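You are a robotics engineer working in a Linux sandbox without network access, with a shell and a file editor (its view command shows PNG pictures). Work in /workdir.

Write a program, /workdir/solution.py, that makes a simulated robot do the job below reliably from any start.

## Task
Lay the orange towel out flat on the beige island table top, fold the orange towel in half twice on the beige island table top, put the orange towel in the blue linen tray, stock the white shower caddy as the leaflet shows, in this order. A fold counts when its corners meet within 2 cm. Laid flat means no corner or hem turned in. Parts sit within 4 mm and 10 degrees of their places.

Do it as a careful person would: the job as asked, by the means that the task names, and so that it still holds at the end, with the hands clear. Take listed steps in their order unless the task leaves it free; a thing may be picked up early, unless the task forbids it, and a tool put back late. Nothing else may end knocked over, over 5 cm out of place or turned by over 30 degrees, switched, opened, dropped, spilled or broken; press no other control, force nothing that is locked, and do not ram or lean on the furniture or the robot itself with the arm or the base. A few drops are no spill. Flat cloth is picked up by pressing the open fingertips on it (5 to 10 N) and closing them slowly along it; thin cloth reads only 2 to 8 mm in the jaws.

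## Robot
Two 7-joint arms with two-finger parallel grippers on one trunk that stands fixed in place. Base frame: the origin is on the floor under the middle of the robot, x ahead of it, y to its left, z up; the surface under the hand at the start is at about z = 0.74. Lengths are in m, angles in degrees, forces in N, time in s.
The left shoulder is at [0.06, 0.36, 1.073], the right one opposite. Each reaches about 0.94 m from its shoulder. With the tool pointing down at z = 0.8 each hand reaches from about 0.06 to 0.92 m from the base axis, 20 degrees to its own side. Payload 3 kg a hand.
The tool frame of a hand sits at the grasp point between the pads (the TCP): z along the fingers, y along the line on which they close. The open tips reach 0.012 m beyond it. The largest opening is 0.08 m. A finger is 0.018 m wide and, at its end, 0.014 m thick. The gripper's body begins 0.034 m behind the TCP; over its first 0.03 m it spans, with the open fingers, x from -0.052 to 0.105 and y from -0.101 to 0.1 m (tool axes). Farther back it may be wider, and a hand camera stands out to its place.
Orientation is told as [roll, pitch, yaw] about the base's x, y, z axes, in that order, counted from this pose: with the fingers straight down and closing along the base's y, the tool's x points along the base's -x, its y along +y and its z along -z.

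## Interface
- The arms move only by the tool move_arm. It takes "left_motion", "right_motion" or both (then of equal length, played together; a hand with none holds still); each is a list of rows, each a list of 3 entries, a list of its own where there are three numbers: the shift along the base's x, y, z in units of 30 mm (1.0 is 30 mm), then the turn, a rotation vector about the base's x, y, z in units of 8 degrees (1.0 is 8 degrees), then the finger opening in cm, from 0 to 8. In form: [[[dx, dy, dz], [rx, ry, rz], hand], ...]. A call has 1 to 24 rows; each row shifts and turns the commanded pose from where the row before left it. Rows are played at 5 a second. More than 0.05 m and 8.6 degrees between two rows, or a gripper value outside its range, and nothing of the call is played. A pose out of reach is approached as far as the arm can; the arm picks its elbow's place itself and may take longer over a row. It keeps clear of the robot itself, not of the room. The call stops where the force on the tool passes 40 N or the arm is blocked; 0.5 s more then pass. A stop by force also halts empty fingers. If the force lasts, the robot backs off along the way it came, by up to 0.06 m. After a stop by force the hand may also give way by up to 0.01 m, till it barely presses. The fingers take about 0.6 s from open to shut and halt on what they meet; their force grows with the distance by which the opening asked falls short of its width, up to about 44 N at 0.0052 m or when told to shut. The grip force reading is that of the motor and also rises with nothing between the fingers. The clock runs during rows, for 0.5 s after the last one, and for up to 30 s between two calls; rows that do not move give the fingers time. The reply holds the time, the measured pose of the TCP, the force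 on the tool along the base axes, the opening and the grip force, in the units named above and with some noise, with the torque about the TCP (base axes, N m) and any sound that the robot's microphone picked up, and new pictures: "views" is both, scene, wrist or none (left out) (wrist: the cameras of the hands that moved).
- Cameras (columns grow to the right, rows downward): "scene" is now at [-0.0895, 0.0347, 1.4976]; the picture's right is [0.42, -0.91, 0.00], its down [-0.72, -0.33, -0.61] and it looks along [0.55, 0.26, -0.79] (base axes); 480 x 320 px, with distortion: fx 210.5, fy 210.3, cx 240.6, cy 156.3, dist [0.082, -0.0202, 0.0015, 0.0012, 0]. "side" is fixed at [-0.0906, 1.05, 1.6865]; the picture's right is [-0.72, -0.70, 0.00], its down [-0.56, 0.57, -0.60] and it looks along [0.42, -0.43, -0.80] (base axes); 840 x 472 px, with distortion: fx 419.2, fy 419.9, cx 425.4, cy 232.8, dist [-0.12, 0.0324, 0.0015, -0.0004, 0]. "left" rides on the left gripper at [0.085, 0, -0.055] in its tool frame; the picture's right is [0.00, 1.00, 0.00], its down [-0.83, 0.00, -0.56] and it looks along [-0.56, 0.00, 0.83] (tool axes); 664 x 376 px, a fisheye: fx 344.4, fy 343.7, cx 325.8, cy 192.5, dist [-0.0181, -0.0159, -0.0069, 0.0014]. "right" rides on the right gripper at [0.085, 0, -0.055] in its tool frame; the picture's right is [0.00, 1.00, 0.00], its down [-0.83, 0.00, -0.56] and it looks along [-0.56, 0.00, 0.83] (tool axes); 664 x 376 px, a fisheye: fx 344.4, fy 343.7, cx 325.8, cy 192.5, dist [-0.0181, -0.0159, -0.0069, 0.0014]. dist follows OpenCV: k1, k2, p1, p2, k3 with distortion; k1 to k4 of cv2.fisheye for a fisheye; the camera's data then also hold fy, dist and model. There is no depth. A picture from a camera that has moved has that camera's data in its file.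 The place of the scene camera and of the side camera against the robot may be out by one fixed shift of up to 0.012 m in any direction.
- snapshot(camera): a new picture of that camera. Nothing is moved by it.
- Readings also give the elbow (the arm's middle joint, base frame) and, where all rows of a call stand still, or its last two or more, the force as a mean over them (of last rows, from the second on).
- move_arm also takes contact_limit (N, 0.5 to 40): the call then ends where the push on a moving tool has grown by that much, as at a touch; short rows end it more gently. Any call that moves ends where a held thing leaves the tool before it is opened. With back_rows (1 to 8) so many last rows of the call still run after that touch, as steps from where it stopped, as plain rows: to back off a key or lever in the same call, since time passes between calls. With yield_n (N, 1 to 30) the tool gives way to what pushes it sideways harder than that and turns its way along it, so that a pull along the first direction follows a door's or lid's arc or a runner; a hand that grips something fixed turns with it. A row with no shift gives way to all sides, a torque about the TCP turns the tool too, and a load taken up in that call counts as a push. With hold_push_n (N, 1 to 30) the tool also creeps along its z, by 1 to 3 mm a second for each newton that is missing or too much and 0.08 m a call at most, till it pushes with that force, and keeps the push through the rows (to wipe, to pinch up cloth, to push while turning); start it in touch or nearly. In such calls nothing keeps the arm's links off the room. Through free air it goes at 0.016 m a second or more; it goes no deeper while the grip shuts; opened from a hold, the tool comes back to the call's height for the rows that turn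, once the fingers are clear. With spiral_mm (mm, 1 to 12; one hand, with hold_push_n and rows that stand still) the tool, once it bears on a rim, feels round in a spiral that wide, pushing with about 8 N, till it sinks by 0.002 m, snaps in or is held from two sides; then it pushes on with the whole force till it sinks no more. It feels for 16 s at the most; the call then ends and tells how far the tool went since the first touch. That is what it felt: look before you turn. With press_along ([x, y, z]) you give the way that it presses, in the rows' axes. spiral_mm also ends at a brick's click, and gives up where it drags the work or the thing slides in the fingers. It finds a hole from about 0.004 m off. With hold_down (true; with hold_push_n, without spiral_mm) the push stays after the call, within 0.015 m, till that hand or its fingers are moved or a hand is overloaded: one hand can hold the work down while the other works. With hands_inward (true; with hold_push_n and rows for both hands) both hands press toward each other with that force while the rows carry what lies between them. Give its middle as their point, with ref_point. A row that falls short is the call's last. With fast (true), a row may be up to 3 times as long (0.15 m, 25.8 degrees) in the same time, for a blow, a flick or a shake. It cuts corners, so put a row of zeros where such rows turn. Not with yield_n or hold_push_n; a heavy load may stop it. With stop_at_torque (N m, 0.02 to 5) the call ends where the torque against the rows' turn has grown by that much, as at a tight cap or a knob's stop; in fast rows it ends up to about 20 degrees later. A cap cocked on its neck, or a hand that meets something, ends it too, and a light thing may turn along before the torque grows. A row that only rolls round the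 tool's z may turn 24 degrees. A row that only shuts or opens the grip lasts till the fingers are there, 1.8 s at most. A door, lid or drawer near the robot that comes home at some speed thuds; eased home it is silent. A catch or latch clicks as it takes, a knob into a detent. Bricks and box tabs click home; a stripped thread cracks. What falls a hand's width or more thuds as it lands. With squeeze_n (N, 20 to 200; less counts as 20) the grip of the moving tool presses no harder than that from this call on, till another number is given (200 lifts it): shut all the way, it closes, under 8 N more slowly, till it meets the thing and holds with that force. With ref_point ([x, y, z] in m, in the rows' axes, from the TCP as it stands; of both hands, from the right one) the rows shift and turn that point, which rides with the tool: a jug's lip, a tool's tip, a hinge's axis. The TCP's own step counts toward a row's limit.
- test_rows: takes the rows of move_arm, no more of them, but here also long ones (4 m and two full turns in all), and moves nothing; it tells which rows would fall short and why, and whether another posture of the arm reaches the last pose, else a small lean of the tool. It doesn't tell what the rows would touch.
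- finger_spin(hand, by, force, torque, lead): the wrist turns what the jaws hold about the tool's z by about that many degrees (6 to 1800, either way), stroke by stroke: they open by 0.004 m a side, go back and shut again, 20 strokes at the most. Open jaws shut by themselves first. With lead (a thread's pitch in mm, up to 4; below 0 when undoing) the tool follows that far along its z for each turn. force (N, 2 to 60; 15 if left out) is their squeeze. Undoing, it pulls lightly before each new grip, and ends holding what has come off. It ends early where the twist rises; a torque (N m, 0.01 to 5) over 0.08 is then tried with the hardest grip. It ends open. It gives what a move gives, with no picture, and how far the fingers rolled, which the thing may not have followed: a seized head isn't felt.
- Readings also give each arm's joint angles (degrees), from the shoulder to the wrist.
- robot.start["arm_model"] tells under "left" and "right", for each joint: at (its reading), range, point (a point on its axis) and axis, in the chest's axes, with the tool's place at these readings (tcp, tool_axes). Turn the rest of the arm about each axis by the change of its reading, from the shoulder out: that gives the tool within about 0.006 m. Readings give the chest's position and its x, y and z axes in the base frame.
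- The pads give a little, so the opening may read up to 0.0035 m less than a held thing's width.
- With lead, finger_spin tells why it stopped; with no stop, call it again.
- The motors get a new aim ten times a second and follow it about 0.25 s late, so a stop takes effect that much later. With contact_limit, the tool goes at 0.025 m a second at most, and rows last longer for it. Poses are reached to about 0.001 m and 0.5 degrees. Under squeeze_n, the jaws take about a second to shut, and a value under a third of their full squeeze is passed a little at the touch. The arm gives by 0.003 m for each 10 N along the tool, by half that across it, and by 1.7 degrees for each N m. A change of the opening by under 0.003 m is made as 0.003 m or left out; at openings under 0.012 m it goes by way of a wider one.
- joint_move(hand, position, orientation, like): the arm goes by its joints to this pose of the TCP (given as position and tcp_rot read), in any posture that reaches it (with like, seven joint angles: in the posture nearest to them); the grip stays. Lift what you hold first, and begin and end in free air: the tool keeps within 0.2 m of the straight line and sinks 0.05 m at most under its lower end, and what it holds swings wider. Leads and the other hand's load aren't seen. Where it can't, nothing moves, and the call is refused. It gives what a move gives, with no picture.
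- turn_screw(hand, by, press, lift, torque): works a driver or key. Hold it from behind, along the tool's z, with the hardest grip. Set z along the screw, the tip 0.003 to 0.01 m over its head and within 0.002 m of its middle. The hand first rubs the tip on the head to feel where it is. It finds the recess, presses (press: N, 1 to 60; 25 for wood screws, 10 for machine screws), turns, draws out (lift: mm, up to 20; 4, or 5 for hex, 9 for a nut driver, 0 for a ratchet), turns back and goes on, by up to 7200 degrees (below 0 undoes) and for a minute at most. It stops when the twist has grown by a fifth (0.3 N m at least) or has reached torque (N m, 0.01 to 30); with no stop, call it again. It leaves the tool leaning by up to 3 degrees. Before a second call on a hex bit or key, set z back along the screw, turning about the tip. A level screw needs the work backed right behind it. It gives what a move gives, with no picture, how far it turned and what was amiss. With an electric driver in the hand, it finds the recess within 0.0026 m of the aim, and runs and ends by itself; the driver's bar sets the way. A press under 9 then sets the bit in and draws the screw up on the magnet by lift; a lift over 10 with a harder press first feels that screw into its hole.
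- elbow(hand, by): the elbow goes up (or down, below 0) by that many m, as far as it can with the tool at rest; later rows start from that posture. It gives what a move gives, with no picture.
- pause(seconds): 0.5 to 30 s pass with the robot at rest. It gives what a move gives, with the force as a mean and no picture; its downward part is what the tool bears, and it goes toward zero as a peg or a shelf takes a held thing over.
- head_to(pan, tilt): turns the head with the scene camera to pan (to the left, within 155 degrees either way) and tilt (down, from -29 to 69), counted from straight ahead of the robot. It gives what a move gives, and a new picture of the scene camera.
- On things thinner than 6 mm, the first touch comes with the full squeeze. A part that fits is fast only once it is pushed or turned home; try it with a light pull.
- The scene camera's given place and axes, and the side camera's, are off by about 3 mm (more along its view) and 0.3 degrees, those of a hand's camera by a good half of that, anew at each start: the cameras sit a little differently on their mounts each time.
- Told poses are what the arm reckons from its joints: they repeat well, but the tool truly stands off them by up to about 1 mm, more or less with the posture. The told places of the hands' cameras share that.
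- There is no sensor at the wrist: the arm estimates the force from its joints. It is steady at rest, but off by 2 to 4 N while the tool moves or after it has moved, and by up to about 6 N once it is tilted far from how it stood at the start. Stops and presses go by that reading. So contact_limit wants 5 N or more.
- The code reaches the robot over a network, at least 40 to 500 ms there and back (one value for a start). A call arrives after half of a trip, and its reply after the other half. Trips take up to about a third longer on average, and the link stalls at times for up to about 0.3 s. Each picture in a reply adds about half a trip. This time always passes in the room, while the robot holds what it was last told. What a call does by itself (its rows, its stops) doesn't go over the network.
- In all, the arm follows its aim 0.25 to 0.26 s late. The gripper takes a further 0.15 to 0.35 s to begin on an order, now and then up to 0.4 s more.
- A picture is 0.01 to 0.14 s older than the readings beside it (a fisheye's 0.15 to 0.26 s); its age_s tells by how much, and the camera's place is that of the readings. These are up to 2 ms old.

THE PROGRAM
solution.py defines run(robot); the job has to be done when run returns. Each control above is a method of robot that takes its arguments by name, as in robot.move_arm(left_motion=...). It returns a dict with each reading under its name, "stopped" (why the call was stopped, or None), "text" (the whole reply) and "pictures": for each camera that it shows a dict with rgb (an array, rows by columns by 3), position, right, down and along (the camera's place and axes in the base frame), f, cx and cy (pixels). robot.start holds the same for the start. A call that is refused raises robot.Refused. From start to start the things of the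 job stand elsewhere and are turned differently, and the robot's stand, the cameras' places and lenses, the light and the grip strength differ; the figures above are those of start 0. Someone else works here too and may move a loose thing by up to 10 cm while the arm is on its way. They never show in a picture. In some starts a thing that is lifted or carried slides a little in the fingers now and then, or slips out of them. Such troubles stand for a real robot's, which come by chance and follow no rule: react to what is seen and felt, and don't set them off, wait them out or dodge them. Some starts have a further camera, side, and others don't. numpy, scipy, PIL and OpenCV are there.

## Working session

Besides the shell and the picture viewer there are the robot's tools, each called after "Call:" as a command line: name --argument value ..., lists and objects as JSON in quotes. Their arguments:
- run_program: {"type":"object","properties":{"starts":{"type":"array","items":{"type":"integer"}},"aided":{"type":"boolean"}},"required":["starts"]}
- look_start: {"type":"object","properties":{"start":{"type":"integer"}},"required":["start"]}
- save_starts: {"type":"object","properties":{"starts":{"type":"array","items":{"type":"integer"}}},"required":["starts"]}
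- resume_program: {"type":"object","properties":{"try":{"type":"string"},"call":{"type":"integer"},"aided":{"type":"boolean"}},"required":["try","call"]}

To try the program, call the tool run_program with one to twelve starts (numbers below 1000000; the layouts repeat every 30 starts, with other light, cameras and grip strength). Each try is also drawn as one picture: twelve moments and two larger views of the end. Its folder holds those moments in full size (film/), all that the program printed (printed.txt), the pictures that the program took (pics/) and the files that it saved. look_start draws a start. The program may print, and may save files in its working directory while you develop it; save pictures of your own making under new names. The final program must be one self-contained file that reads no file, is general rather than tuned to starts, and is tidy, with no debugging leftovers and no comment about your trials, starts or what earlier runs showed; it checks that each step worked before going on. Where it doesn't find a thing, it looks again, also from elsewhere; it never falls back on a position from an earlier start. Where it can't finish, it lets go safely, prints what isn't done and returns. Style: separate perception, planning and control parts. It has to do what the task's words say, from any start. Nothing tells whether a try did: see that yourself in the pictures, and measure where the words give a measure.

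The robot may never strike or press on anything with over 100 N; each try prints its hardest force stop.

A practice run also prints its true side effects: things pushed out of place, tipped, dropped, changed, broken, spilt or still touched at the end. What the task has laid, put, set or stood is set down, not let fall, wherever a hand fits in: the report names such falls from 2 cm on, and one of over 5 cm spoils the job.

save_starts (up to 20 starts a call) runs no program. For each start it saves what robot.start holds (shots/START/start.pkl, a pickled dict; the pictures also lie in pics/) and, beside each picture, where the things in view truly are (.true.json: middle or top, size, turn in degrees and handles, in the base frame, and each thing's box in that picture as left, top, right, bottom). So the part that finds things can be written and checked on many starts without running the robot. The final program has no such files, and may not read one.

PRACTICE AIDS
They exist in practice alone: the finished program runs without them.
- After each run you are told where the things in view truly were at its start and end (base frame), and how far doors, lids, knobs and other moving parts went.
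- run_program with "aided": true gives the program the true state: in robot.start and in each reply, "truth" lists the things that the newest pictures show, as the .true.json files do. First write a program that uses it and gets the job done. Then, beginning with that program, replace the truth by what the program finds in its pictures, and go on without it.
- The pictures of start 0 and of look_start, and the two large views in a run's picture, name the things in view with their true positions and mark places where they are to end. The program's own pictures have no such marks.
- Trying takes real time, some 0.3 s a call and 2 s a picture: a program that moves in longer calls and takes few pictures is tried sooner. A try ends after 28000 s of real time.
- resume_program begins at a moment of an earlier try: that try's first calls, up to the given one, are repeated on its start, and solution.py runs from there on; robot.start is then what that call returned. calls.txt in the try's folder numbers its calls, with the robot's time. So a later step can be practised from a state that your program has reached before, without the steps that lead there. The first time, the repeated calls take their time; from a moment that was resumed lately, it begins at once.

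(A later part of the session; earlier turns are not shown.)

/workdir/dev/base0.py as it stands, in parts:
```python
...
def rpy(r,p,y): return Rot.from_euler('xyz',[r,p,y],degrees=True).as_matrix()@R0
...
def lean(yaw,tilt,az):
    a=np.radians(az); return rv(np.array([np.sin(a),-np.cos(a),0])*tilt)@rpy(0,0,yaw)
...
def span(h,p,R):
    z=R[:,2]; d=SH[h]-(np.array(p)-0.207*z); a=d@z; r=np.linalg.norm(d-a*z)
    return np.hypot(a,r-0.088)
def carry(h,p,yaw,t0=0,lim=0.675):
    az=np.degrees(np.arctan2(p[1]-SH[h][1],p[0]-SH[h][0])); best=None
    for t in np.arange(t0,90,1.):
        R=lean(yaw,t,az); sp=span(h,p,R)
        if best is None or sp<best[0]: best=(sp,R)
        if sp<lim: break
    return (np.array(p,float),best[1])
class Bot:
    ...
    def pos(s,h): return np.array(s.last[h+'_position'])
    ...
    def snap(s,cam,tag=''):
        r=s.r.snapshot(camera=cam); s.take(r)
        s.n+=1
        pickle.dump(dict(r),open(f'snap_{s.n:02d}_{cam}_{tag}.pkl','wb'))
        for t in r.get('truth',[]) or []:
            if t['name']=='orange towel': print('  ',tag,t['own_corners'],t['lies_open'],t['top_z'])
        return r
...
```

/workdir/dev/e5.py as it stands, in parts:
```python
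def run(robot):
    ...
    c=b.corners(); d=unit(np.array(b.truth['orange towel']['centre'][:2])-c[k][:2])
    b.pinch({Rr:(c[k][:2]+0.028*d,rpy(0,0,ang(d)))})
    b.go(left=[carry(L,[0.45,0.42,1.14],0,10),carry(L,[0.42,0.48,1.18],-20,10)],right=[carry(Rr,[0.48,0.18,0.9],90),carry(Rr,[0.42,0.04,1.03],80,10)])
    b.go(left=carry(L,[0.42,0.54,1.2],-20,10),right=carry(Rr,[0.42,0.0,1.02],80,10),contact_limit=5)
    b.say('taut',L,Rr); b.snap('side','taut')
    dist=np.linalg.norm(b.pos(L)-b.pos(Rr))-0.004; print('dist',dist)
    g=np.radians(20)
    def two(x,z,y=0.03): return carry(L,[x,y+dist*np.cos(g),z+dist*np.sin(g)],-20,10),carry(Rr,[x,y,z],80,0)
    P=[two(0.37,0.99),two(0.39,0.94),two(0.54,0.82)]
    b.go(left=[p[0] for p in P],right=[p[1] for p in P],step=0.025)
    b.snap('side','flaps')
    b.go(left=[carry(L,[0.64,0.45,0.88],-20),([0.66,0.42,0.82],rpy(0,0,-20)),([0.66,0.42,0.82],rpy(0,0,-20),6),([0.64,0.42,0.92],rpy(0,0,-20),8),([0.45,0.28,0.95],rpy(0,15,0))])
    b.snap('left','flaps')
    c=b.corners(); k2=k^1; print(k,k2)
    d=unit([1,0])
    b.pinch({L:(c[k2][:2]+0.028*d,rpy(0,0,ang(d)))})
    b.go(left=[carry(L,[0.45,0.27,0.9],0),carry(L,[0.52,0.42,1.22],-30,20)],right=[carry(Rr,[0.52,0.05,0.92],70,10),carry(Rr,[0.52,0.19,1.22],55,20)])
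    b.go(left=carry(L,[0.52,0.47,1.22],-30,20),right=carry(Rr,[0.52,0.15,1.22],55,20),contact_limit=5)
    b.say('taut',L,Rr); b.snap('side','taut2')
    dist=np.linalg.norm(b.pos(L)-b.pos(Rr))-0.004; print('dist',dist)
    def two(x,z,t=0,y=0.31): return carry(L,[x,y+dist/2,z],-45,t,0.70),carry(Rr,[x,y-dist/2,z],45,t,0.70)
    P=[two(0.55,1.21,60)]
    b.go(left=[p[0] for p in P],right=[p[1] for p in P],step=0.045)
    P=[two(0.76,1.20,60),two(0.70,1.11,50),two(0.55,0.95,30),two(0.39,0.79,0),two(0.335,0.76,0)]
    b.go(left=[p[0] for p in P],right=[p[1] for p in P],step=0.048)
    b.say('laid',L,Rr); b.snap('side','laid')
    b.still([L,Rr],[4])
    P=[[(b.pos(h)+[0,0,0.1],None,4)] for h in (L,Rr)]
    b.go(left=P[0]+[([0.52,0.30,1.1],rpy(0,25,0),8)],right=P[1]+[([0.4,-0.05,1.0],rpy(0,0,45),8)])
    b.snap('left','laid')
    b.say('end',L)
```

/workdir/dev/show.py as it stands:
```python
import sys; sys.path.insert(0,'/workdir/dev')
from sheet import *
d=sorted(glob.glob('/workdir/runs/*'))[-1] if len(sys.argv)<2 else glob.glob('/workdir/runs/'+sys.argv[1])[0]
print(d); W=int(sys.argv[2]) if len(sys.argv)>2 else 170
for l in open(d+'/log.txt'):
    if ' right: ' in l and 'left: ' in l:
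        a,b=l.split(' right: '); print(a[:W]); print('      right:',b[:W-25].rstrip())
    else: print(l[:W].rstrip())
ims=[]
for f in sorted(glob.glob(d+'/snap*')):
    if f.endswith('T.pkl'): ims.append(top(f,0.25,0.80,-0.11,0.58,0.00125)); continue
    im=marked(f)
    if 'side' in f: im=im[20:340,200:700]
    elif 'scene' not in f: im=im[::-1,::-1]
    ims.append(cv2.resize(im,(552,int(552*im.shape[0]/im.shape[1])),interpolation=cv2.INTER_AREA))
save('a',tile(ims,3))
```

View /workdir/tmp/a.png

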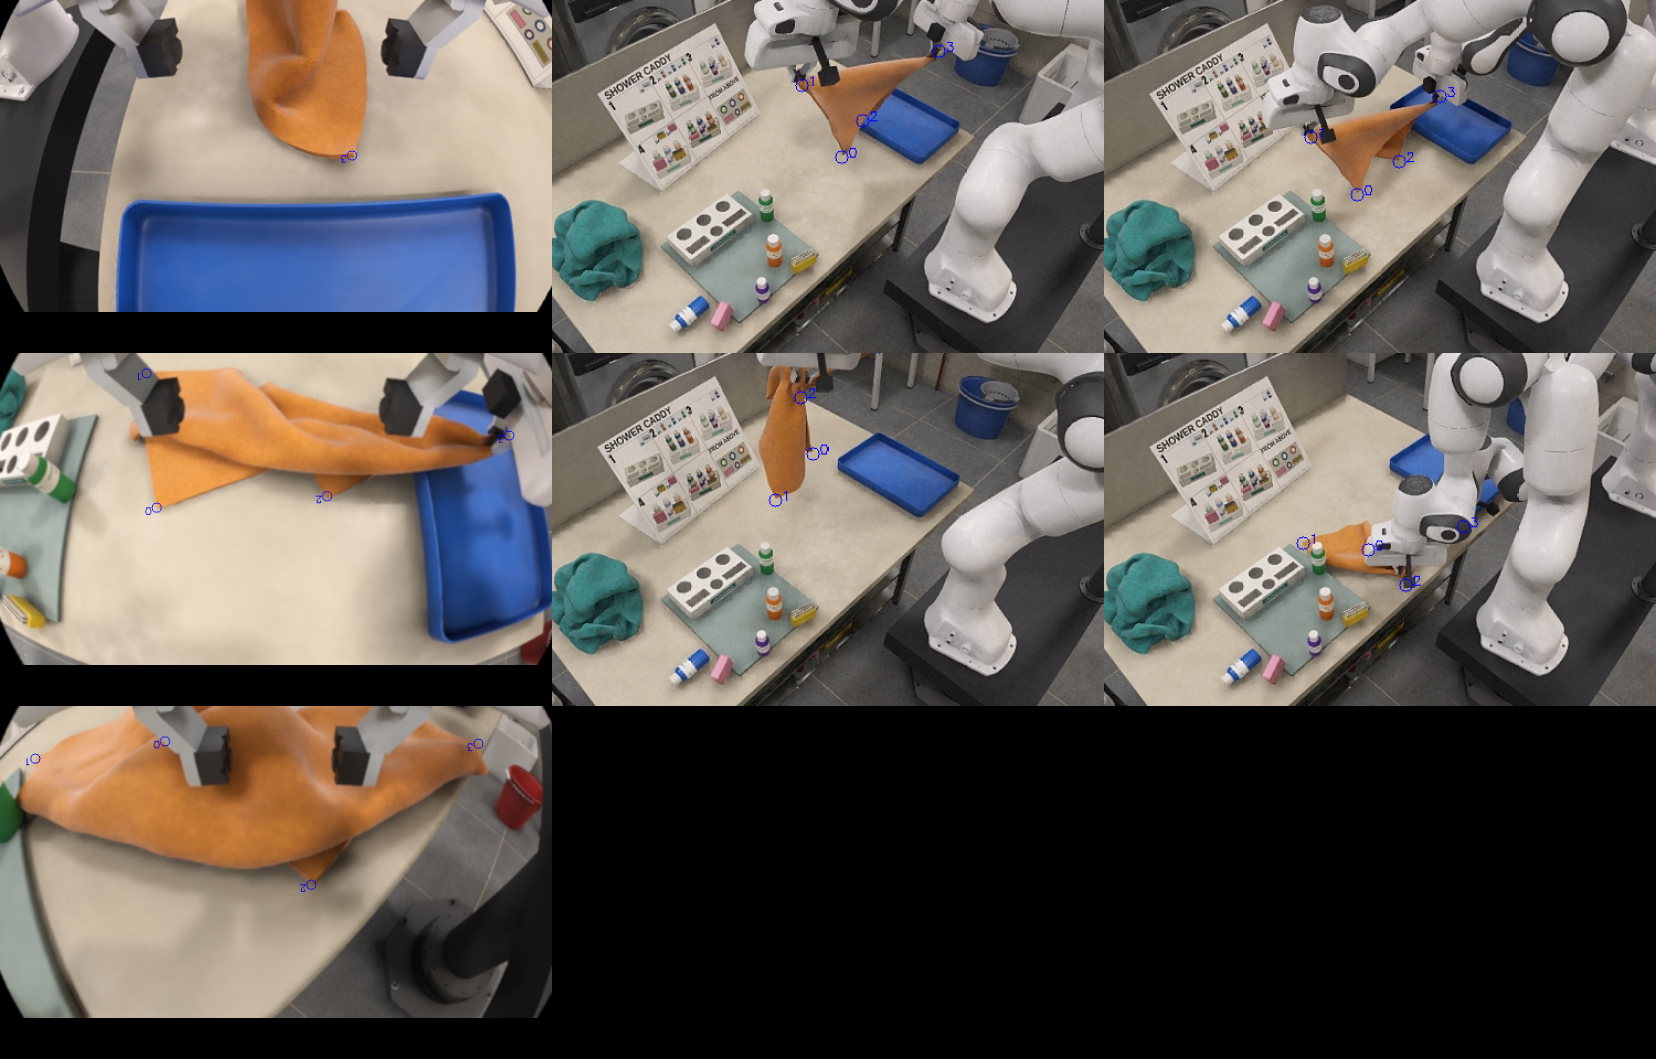

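```bash
cd /workdir; python3 - <<'E'
s=open('dev/base0.py').read()
s=s.replace("""    for t in np.arange(t0,90,1.):
""","""    if span(h,p,lean(yaw,t0,az))<0.245:
        for t in np.arange(t0,-60,-1.):
            if span(h,p,lean(yaw,t,az))>=0.245: return (np.array(p,float),lean(yaw,t,az))
    for t in np.arange(t0,90,1.):
""")
open('dev/base0.py','w').write(s)
s=open('dev/e5.py').read()
s=s.replace("P=[two(0.37,0.99),two(0.39,0.94),two(0.54,0.82)]","P=[two(0.36,0.97),two(0.37,0.92),two(0.48,0.81),two(0.62,0.795)]")
s=s.replace("carry(L,[0.64,0.45,0.88],-20),([0.66,0.42,0.82],rpy(0,0,-20)),([0.66,0.42,0.82],rpy(0,0,-20),6),([0.64,0.42,0.92],rpy(0,0,-20),8)","carry(L,[0.68,0.48,0.90],-20),([0.70,0.45,0.83],rpy(0,0,-20)),([0.70,0.45,0.83],rpy(0,0,-20),6),([0.66,0.42,0.92],rpy(0,0,-20),8)")
s=s.replace("carry(Rr,[0.52,0.05,0.92],70,10)","carry(Rr,[0.58,0.07,0.92],70,10)")
s=s.replace("two(0.76,1.20,60),two(0.70,1.11,50),two(0.55,0.95,30),two(0.39,0.79,0),two(0.335,0.76,0)","two(0.78,1.24,70),two(0.72,1.15,55),two(0.55,0.96,30),two(0.39,0.795,0),two(0.325,0.765,0)").replace("two(0.55,1.21,60)","two(0.55,1.25,70)")
s=s.replace("P=[[(b.pos(h)+[0,0,0.1],None,4)] for h in (L,Rr)]","P=[[(b.pos(h)+[0,0,0.04],None,4),(b.pos(h)+[0.08,0,0.12],None,4)] for h in (L,Rr)]")
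s=s.replace("b.snap('left','laid')","b.snap('left','laidT')").replace("([0.52,0.30,1.1],rpy(0,25,0),8)","([0.56,0.30,1.17],rpy(0,22,0),8)")
open('dev/e5.py','w').write(s)
E
cat dev/base0.py dev/e5.py > solution.py
```

```text
(no output)
```

Call:
resume_program --try "runs/005_start0" --call 6 --aided true

```text
start 0: the program ran to its end; ended at 70 s after 21 calls; force stops 0; side effects: none; picture: runs/008_start0/film.png
truly, at the start (base frame, m): orange towel middle [0.525, 0.354, 0.763], its own corners [[0.516, 0.32, 0.742], [0.643, 0.255, 0.752], [0.636, 0.3, 0.773], [0.398, 0.368, 0.743]], 24% lying open; beige island table top top [0.674, 0.485, 0.74], turned -90.0 degrees; blue linen tray top [0.49, 0.015, 0.744], turned -90.0 degrees; green shampoo bottle middle [0.498, 0.566, 0.797], turned -45.0 degrees; blue shower gel bottle middle [0.416, 0.884, 0.757], turned -179.0 degrees; orange lotion bottle middle [0.384, 0.648, 0.797], turned -7.0 degrees; purple deodorant bottle middle [0.331, 0.735, 0.787], turned 111.0 degrees; pink soap bar middle [0.354, 0.837, 0.769], turned -70.0 degrees; yellow nail brush middle [0.326, 0.61, 0.773], turned -104.0 degrees; blue linen tray middle [0.49, 0.015, 0.757], turned -90.0 degrees; shower stock board middle [0.475, 0.685, 0.745], turned -90.0 degrees; white shower caddy middle [0.561, 0.7, 0.767], turned -90.0 degrees
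truly, at the end (base frame, m): orange towel middle [0.492, 0.318, 0.749], its own corners [[0.639, 0.434, 0.743], [0.733, 0.379, 0.747], [0.287, 0.437, 0.744], [0.313, 0.168, 0.743]], 55% lying open; beige island table top top [0.674, 0.485, 0.74], turned -90.0 degrees; blue linen tray top [0.49, 0.015, 0.744], turned -90.0 degrees; green shampoo bottle middle [0.498, 0.566, 0.797], turned -45.0 degrees; blue shower gel bottle middle [0.416, 0.884, 0.757], turned -179.0 degrees; orange lotion bottle middle [0.384, 0.648, 0.797], turned -7.0 degrees; purple deodorant bottle middle [0.331, 0.735, 0.787], turned 111.0 degrees; pink soap bar middle [0.354, 0.837, 0.769], turned -70.0 degrees; yellow nail brush middle [0.326, 0.61, 0.773], turned -104.0 degrees; blue linen tray middle [0.49, 0.015, 0.757], turned -90.0 degrees
```

```bash
cd /workdir; python3 dev/show.py
```

```text
/workdir/runs/008_start0
   tail [[0.392, 0.363, 0.851], [0.454, 0.411, 1.09], [0.462, 0.423, 0.743], [0.508, 0.169, 0.758]] 0.23 1.114
[pinched] t=26 real=37 right: p=[0.5016, 0.197, 0.7553] r=[-0.2, -0.5, 104.0] F=[0.1, -2.0, 8.8] o=0.0042 g=44.1 j=[50.8, 53.9, 0.9, 84.3, -0.7, 41.4, -52.2]
[taut] t=32 real=63 left: p=[0.42, 0.539, 1.1995] r=[6.9, -7.0, -20.5] F=[0.7, -6.0, -1.6] o=0.0037 g=43.5 j=[-11.1, -35.7, -12.0, 135.5, -8.0, 69.9, -39.5]
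      right: p=[0.4193, 0.0014, 1.0211] r=[-5.7, -8.2, 80.0] F=[0.0, 4.8, 0.7] o=0.004 g=43.5 j=[49.3, -7.3, -4.1, 137.8, -0.8, 39.5, -33.9]
   taut [[0.386, 0.422, 0.963], [0.419, 0.529, 1.179], [0.471, 0.226, 0.898], [0.424, -0.025, 1.015]] 0.25 1.2
dist 0.5624281154745059
   flaps [[0.58, 0.449, 0.745], [0.618, 0.549, 0.966], [0.545, 0.258, 0.743], [0.624, 0.004, 0.793]] 0.25 0.987
   flaps [[0.553, 0.42, 0.743], [0.724, 0.51, 0.747], [0.545, 0.234, 0.743], [0.624, 0.002, 0.791]] 0.41 0.798
3 2
[pinched] t=48 real=134 left: p=[0.5736, 0.2332, 0.7563] r=[-0.4, -0.1, 0.1] F=[2.0, 0.3, 6.6] o=0.0051 g=44.5 j=[15.7, 31.7, -1.5, 129.1, 3.3, 19.0, 11.4]
stopped stopped in row 1 (left hand): the force on the tool changed by as much as was asked; the commanded pose now lies on the row's line, as far along as the tool got
short left 0.047 [0.5193 0.4236 1.217 ] [11.8, -30.5, -16.0, 132.1, -11.7, 57.9, -28.6]
short right 0.038 [0.5192 0.1883 1.2188] [54.1, 16.7, -5.1, 81.0, 2.6, 62.3, -6.8]
[taut] t=53 real=157 left: p=[0.5193, 0.4236, 1.217] r=[12.7, -15.4, -31.4] F=[2.3, -5.0, 0.0] o=0.0048 g=43.9 j=[11.8, -30.5, -16.0, 132.1, -11.7, 57.9, -28.6]
      right: p=[0.5192, 0.1883, 1.2188] r=[-1.3, -20.1, 55.7] F=[-0.1, 5.0, -1.8] o=0.004 g=43.8 j=[54.1, 16.7, -5.1, 81.0, 2.6, 62.3, -6.8]
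   taut2 [[0.612, 0.398, 0.933], [0.537, 0.353, 0.805], [0.5, 0.441, 1.208], [0.513, 0.163, 1.208]] 0.11 1.232
dist 0.231306905976004
[laid] t=62 real=189 left: p=[0.327, 0.4274, 0.7656] r=[-9.8, 6.4, -45.6] F=[1.9, -3.9, -0.3] o=0.0048 g=44.2 j=[27.5, 13.9, -31.1, 166.3, 33.6, 16.0, -82.2]
      right: p=[0.3272, 0.1932, 0.7667] r=[0.0, -0.6, 44.6] F=[-0.3, 5.5, 0.3] o=0.004 g=43.9 j=[65.4, 39.1, -1.1, 111.4, 1.0, 28.9, 19.2]
   laid [[0.639, 0.434, 0.743], [0.733, 0.379, 0.747], [0.312, 0.447, 0.766], [0.315, 0.169, 0.764]] 0.51 0.774
   laidT [[0.639, 0.434, 0.743], [0.733, 0.379, 0.747], [0.287, 0.437, 0.744], [0.313, 0.168, 0.743]] 0.55 0.774
[end] t=69 real=215 left: p=[0.5586, 0.3017, 1.1688] r=[0.2, 22.2, 0.3] F=[-0.4, 0.6, 1.8] o=0.0799 g=0.1 j=[40.2, 5.2, -36.1, 96.2, 4.4, 101.8, 3.9]
```

View /workdir/tmp/a.png

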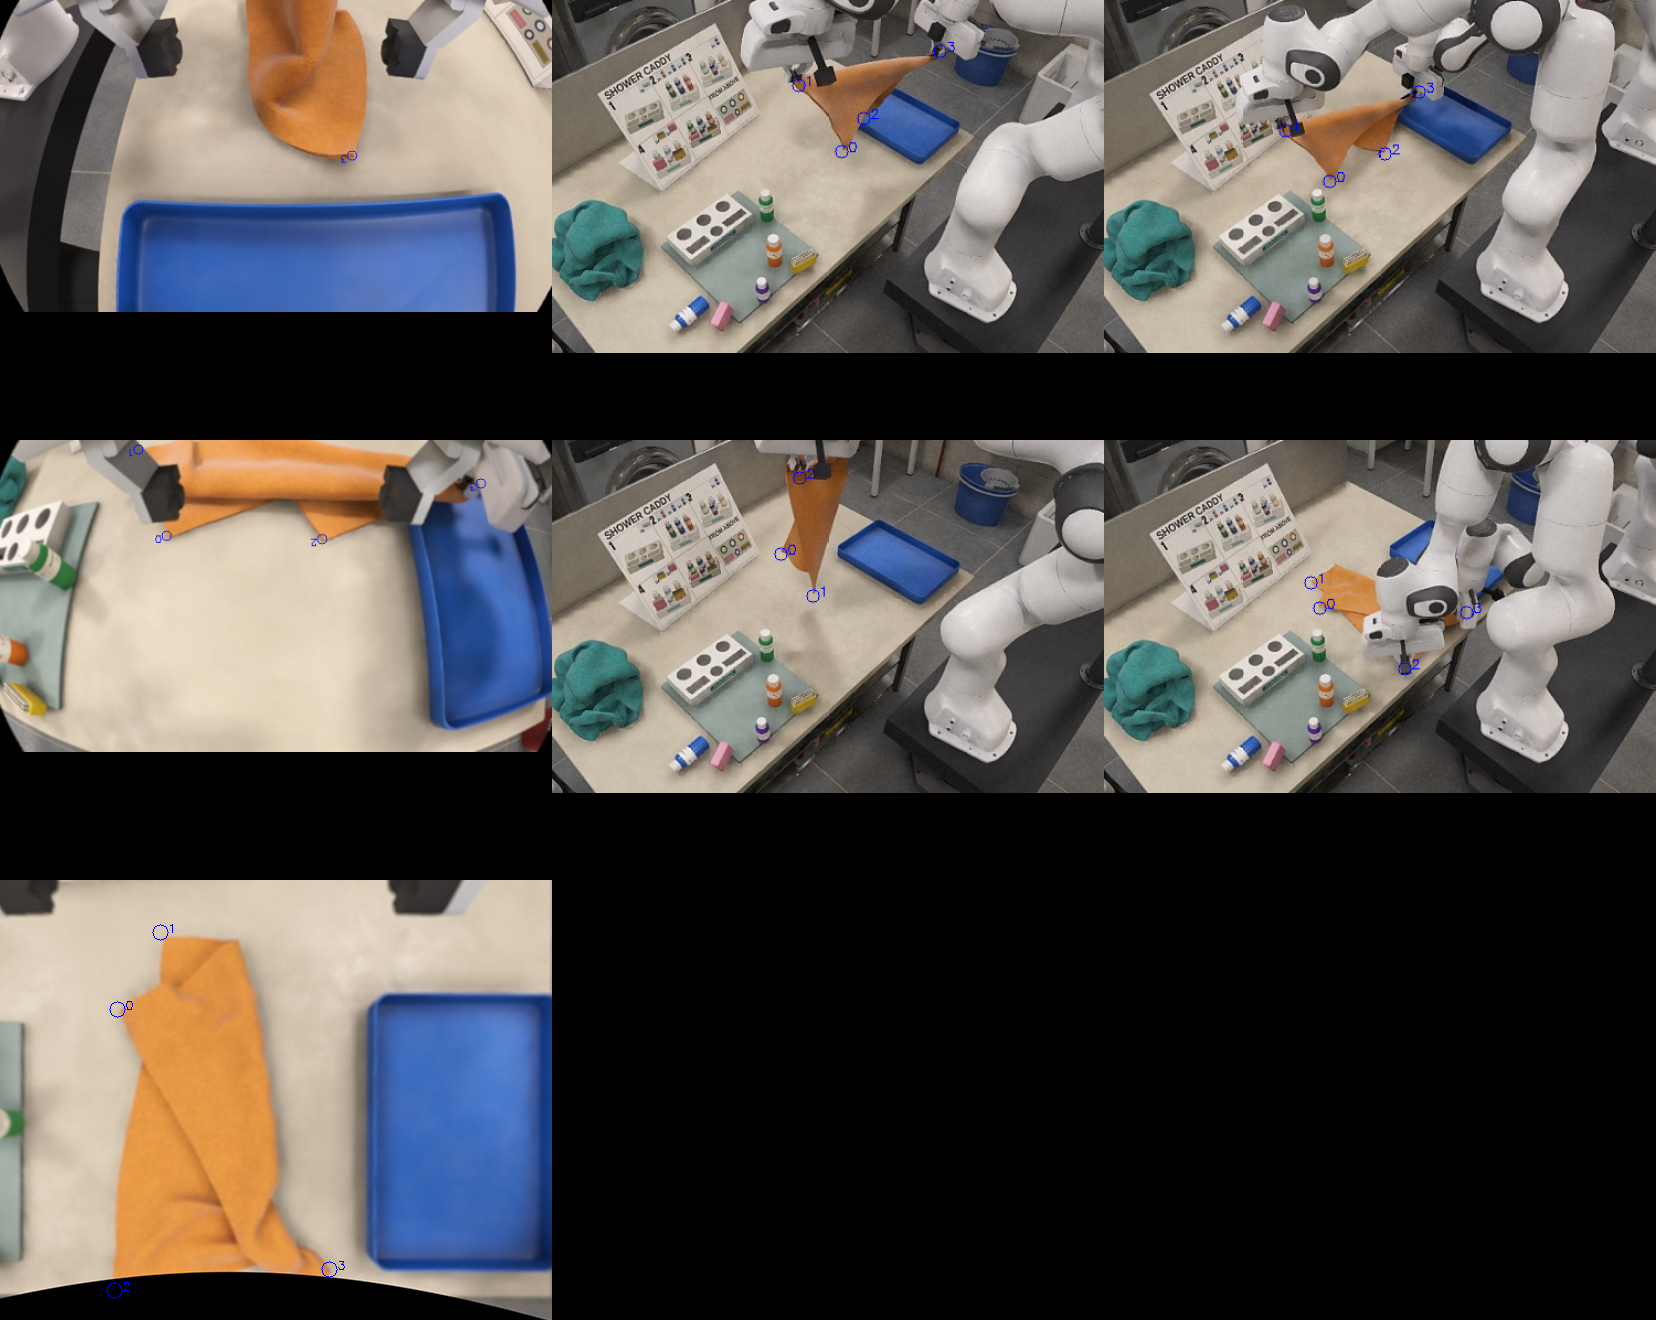

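```bash
cd /workdir; ls; ls dev runs; cat dev/base0.py; cat dev/e5.py
```

```text
dev
pics
runs
shots
solution.py
start0
tmp
dev:
base0.py
cam.py
e1.py
e2.py
e3.py
e4.py
e5.py
sheet.py
show.py
summ.py
summ2.py

runs:
003_start0
004_start0
004_start1
004_start6
004_start9
005_start0
005_start1
006_start0
007_start0
008_start0
import time, pickle, sys
import numpy as np, cv2
from scipy.spatial.transform import Rotation as Rot
R0=np.diag([-1.,1.,-1.])
def rpy(r,p,y): return Rot.from_euler('xyz',[r,p,y],degrees=True).as_matrix()@R0
def rv(v): return Rot.from_rotvec(np.radians(np.array(v,float))).as_matrix()
def lean(yaw,tilt,az):
    a=np.radians(az); return rv(np.array([np.sin(a),-np.cos(a),0])*tilt)@rpy(0,0,yaw)
T0=time.time()
_log=open('log.txt','w')
def print(*a): _log.write(' '.join(str(x) for x in a)+'\n'); _log.flush()
SH={'left':np.array([0.06,0.36,1.073]),'right':np.array([0.06,-0.36,1.073])}
def span(h,p,R):
    z=R[:,2]; d=SH[h]-(np.array(p)-0.207*z); a=d@z; r=np.linalg.norm(d-a*z)
    return np.hypot(a,r-0.088)
def carry(h,p,yaw,t0=0,lim=0.675):
    az=np.degrees(np.arctan2(p[1]-SH[h][1],p[0]-SH[h][0])); best=None
    if span(h,p,lean(yaw,t0,az))<0.245:
        for t in np.arange(t0,-60,-1.):
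            if span(h,p,lean(yaw,t,az))>=0.245: return (np.array(p,float),lean(yaw,t,az))
    for t in np.arange(t0,90,1.):
        R=lean(yaw,t,az); sp=span(h,p,R)
        if best is None or sp<best[0]: best=(sp,R)
        if sp<lim: break
    return (np.array(p,float),best[1])
class Bot:
    def __init__(s,robot):
        s.r=robot; s.last=robot.start; s.open={h:(8 if robot.start[h+'_opening']>0.075 else 0 if robot.start[h+'_gripper_force']>15 else robot.start[h+'_opening']*100) for h in('left','right')}; s.n=0
        s.truth={}; s.take(robot.start)
    def take(s,r):
        for t in r.get('truth',[]) or []: s.truth[t['name']+('_top' if 'top' in t else '')]=t
    def pos(s,h): return np.array(s.last[h+'_position'])
    def rot(s,h): return rpy(*s.last[h+'_tcp_rot'])
    def path(s,paths,**kw):
        rows={}
        for h,P in paths.items():
            p,R=s.pos(h),s.rot(h); out=[]
            for w in P:
                if len(w)>2: s.open[h]=w[2]
                out.append([((np.array(w[0])-p)/0.03).tolist(),(np.degrees(Rot.from_matrix(w[1]@R.T).as_rotvec())/8).tolist(),float(s.open[h])])
                p,R=np.array(w[0]),w[1]
            rows[h]=out; n=len(out)
        for i in range(0,n,24):
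            s.last=s.r.move_arm(**{h+'_motion':v[i:i+24] for h,v in rows.items()},**kw); s.take(s.last)
            if s.last['stopped']: print('stopped',s.last['stopped']); break
        for h,P in paths.items():
            e=np.linalg.norm(s.pos(h)-P[-1][0])
            if e>0.005: print('short',h,round(e,3),s.pos(h),s.last[h+'_joint angles'])
        return s.last
    def go(s,step=0.045,**kw):
        g={h:kw.pop(h) for h in('left','right') if h in kw}
        g={h:(v if isinstance(v,list) else [v]) for h,v in g.items()}
        cur={h:(s.pos(h),s.rot(h),s.open[h]) for h in g}; paths={h:[] for h in g}
        for k in range(len(next(iter(g.values())))):
            n=1; tg={}
            for h in g:
                w=g[h][k]; p0,Ra,o0=cur[h]
                tg[h]=(np.array(w[0],float),w[1] if w[1] is not None else Ra,w[2] if len(w)>2 else o0)
                n=max(n,int(np.ceil(np.linalg.norm(tg[h][0]-p0)/step)),int(np.ceil(np.degrees(Rot.from_matrix(tg[h][1]@Ra.T).magnitude())/(8 if not kw.get('fast') else 16))))
            for h in g:
                p0,Ra,o0=cur[h]; p1,Rb,o1=tg[h]; w=Rot.from_matrix(Rb@Ra.T).as_rotvec()
                paths[h]+=[(p0+(p1-p0)*i/n,Rot.from_rotvec(w*i/n).as_matrix()@Ra,o0+(o1-o0)*i/n) for i in range(1,n+1)]
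                cur[h]=tg[h]
        return s.path(paths,**kw)
    def grip(s,n=4,**kw):
        g={h:kw.pop(h) for h in('left','right') if h in kw}
        P={h:[(s.pos(h)+[0,0,-0.00005*(i+1)],s.rot(h),s.open[h]+(o-s.open[h])*min(1,(i+1)/n)) for i in range(n)] for h,o in g.items()}
        for h,o in g.items(): P[h]+=[(P[h][-1][0],P[h][-1][1],o)]*2
        return s.path(P,**kw)
    def say(s,tag,*hs):
        print(f'[{tag}] t={s.last["time"]:.0f} real={time.time()-T0:.0f}',*[f'{h}: p={s.last[h+"_position"]} r={s.last[h+"_tcp_rot"]} F={s.last[h+"_ft_force"]} o={s.last[h+"_opening"]} g={s.last[h+"_gripper_force"]} j={s.last[h+"_joint angles"]}' for h in hs])
    def snap(s,cam,tag=''):
        r=s.r.snapshot(camera=cam); s.take(r)
        s.n+=1
        pickle.dump(dict(r),open(f'snap_{s.n:02d}_{cam}_{tag}.pkl','wb'))
        for t in r.get('truth',[]) or []:
            if t['name']=='orange towel': print('  ',tag,t['own_corners'],t['lies_open'],t['top_z'])
        return r
    def corners(s): return np.array(s.truth['orange towel']['own_corners'])
    def still(s,hs,os,**kw):
        for h in hs: s.open[h]=os[-1]
        s.last=s.r.move_arm(**{h+'_motion':[[[0,0,0],[0,0,0],float(o)] for o in os] for h in hs},**kw); s.take(s.last)
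    def pinch(s,tg,w=6,z=0.758,f=8):
        s.go(**{h:[([*xy[:2],0.83],R,w),([*xy[:2],z+0.012],R,w),([*xy[:2],z],R,w)] for h,(xy,R) in tg.items()})
        s.still(list(tg),[w,w,w,0,0],hold_push_n=f); s.say('pinched',*tg)
        if min(s.last[h+'_opening'] for h in tg)<0.001: raise SystemExit('missed')
def unit(v): v=np.array(v,float); return v/np.linalg.norm(v)
def ang(d): return np.degrees(np.arctan2(d[1],d[0]))
L,Rr='left','right'
def run(robot):
    b=Bot(robot); b.open[L]=0
    b.snap('right','tail'); k=3
    c=b.corners(); d=unit(np.array(b.truth['orange towel']['centre'][:2])-c[k][:2])
    b.pinch({Rr:(c[k][:2]+0.028*d,rpy(0,0,ang(d)))})
    b.go(left=[carry(L,[0.45,0.42,1.14],0,10),carry(L,[0.42,0.48,1.18],-20,10)],right=[carry(Rr,[0.48,0.18,0.9],90),carry(Rr,[0.42,0.04,1.03],80,10)])
    b.go(left=carry(L,[0.42,0.54,1.2],-20,10),right=carry(Rr,[0.42,0.0,1.02],80,10),contact_limit=5)
    b.say('taut',L,Rr); b.snap('side','taut')
    dist=np.linalg.norm(b.pos(L)-b.pos(Rr))-0.004; print('dist',dist)
    g=np.radians(20)
    def two(x,z,y=0.03): return carry(L,[x,y+dist*np.cos(g),z+dist*np.sin(g)],-20,10),carry(Rr,[x,y,z],80,0)
    P=[two(0.36,0.97),two(0.37,0.92),two(0.48,0.81),two(0.62,0.795)]
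    b.go(left=[p[0] for p in P],right=[p[1] for p in P],step=0.025)
    b.snap('side','flaps')
    b.go(left=[carry(L,[0.68,0.48,0.90],-20),([0.70,0.45,0.83],rpy(0,0,-20)),([0.70,0.45,0.83],rpy(0,0,-20),6),([0.66,0.42,0.92],rpy(0,0,-20),8),([0.45,0.28,0.95],rpy(0,15,0))])
    b.snap('left','flaps')
    c=b.corners(); k2=k^1; print(k,k2)
    d=unit([1,0])
    b.pinch({L:(c[k2][:2]+0.028*d,rpy(0,0,ang(d)))})
    b.go(left=[carry(L,[0.45,0.27,0.9],0),carry(L,[0.52,0.42,1.22],-30,20)],right=[carry(Rr,[0.58,0.07,0.92],70,10),carry(Rr,[0.52,0.19,1.22],55,20)])
    b.go(left=carry(L,[0.52,0.47,1.22],-30,20),right=carry(Rr,[0.52,0.15,1.22],55,20),contact_limit=5)
    b.say('taut',L,Rr); b.snap('side','taut2')
    dist=np.linalg.norm(b.pos(L)-b.pos(Rr))-0.004; print('dist',dist)
    def two(x,z,t=0,y=0.31): return carry(L,[x,y+dist/2,z],-45,t,0.70),carry(Rr,[x,y-dist/2,z],45,t,0.70)
    P=[two(0.55,1.25,70)]
    b.go(left=[p[0] for p in P],right=[p[1] for p in P],step=0.045)
    P=[two(0.78,1.24,70),two(0.72,1.15,55),two(0.55,0.96,30),two(0.39,0.795,0),two(0.325,0.765,0)]
    b.go(left=[p[0] for p in P],right=[p[1] for p in P],step=0.048)
    b.say('laid',L,Rr); b.snap('side','laid')
    b.still([L,Rr],[4])
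    P=[[(b.pos(h)+[0,0,0.04],None,4),(b.pos(h)+[0.08,0,0.12],None,4)] for h in (L,Rr)]
    b.go(left=P[0]+[([0.56,0.30,1.17],rpy(0,22,0),8)],right=P[1]+[([0.4,-0.05,1.0],rpy(0,0,45),8)])
    b.snap('left','laidT')
    b.say('end',L)
```

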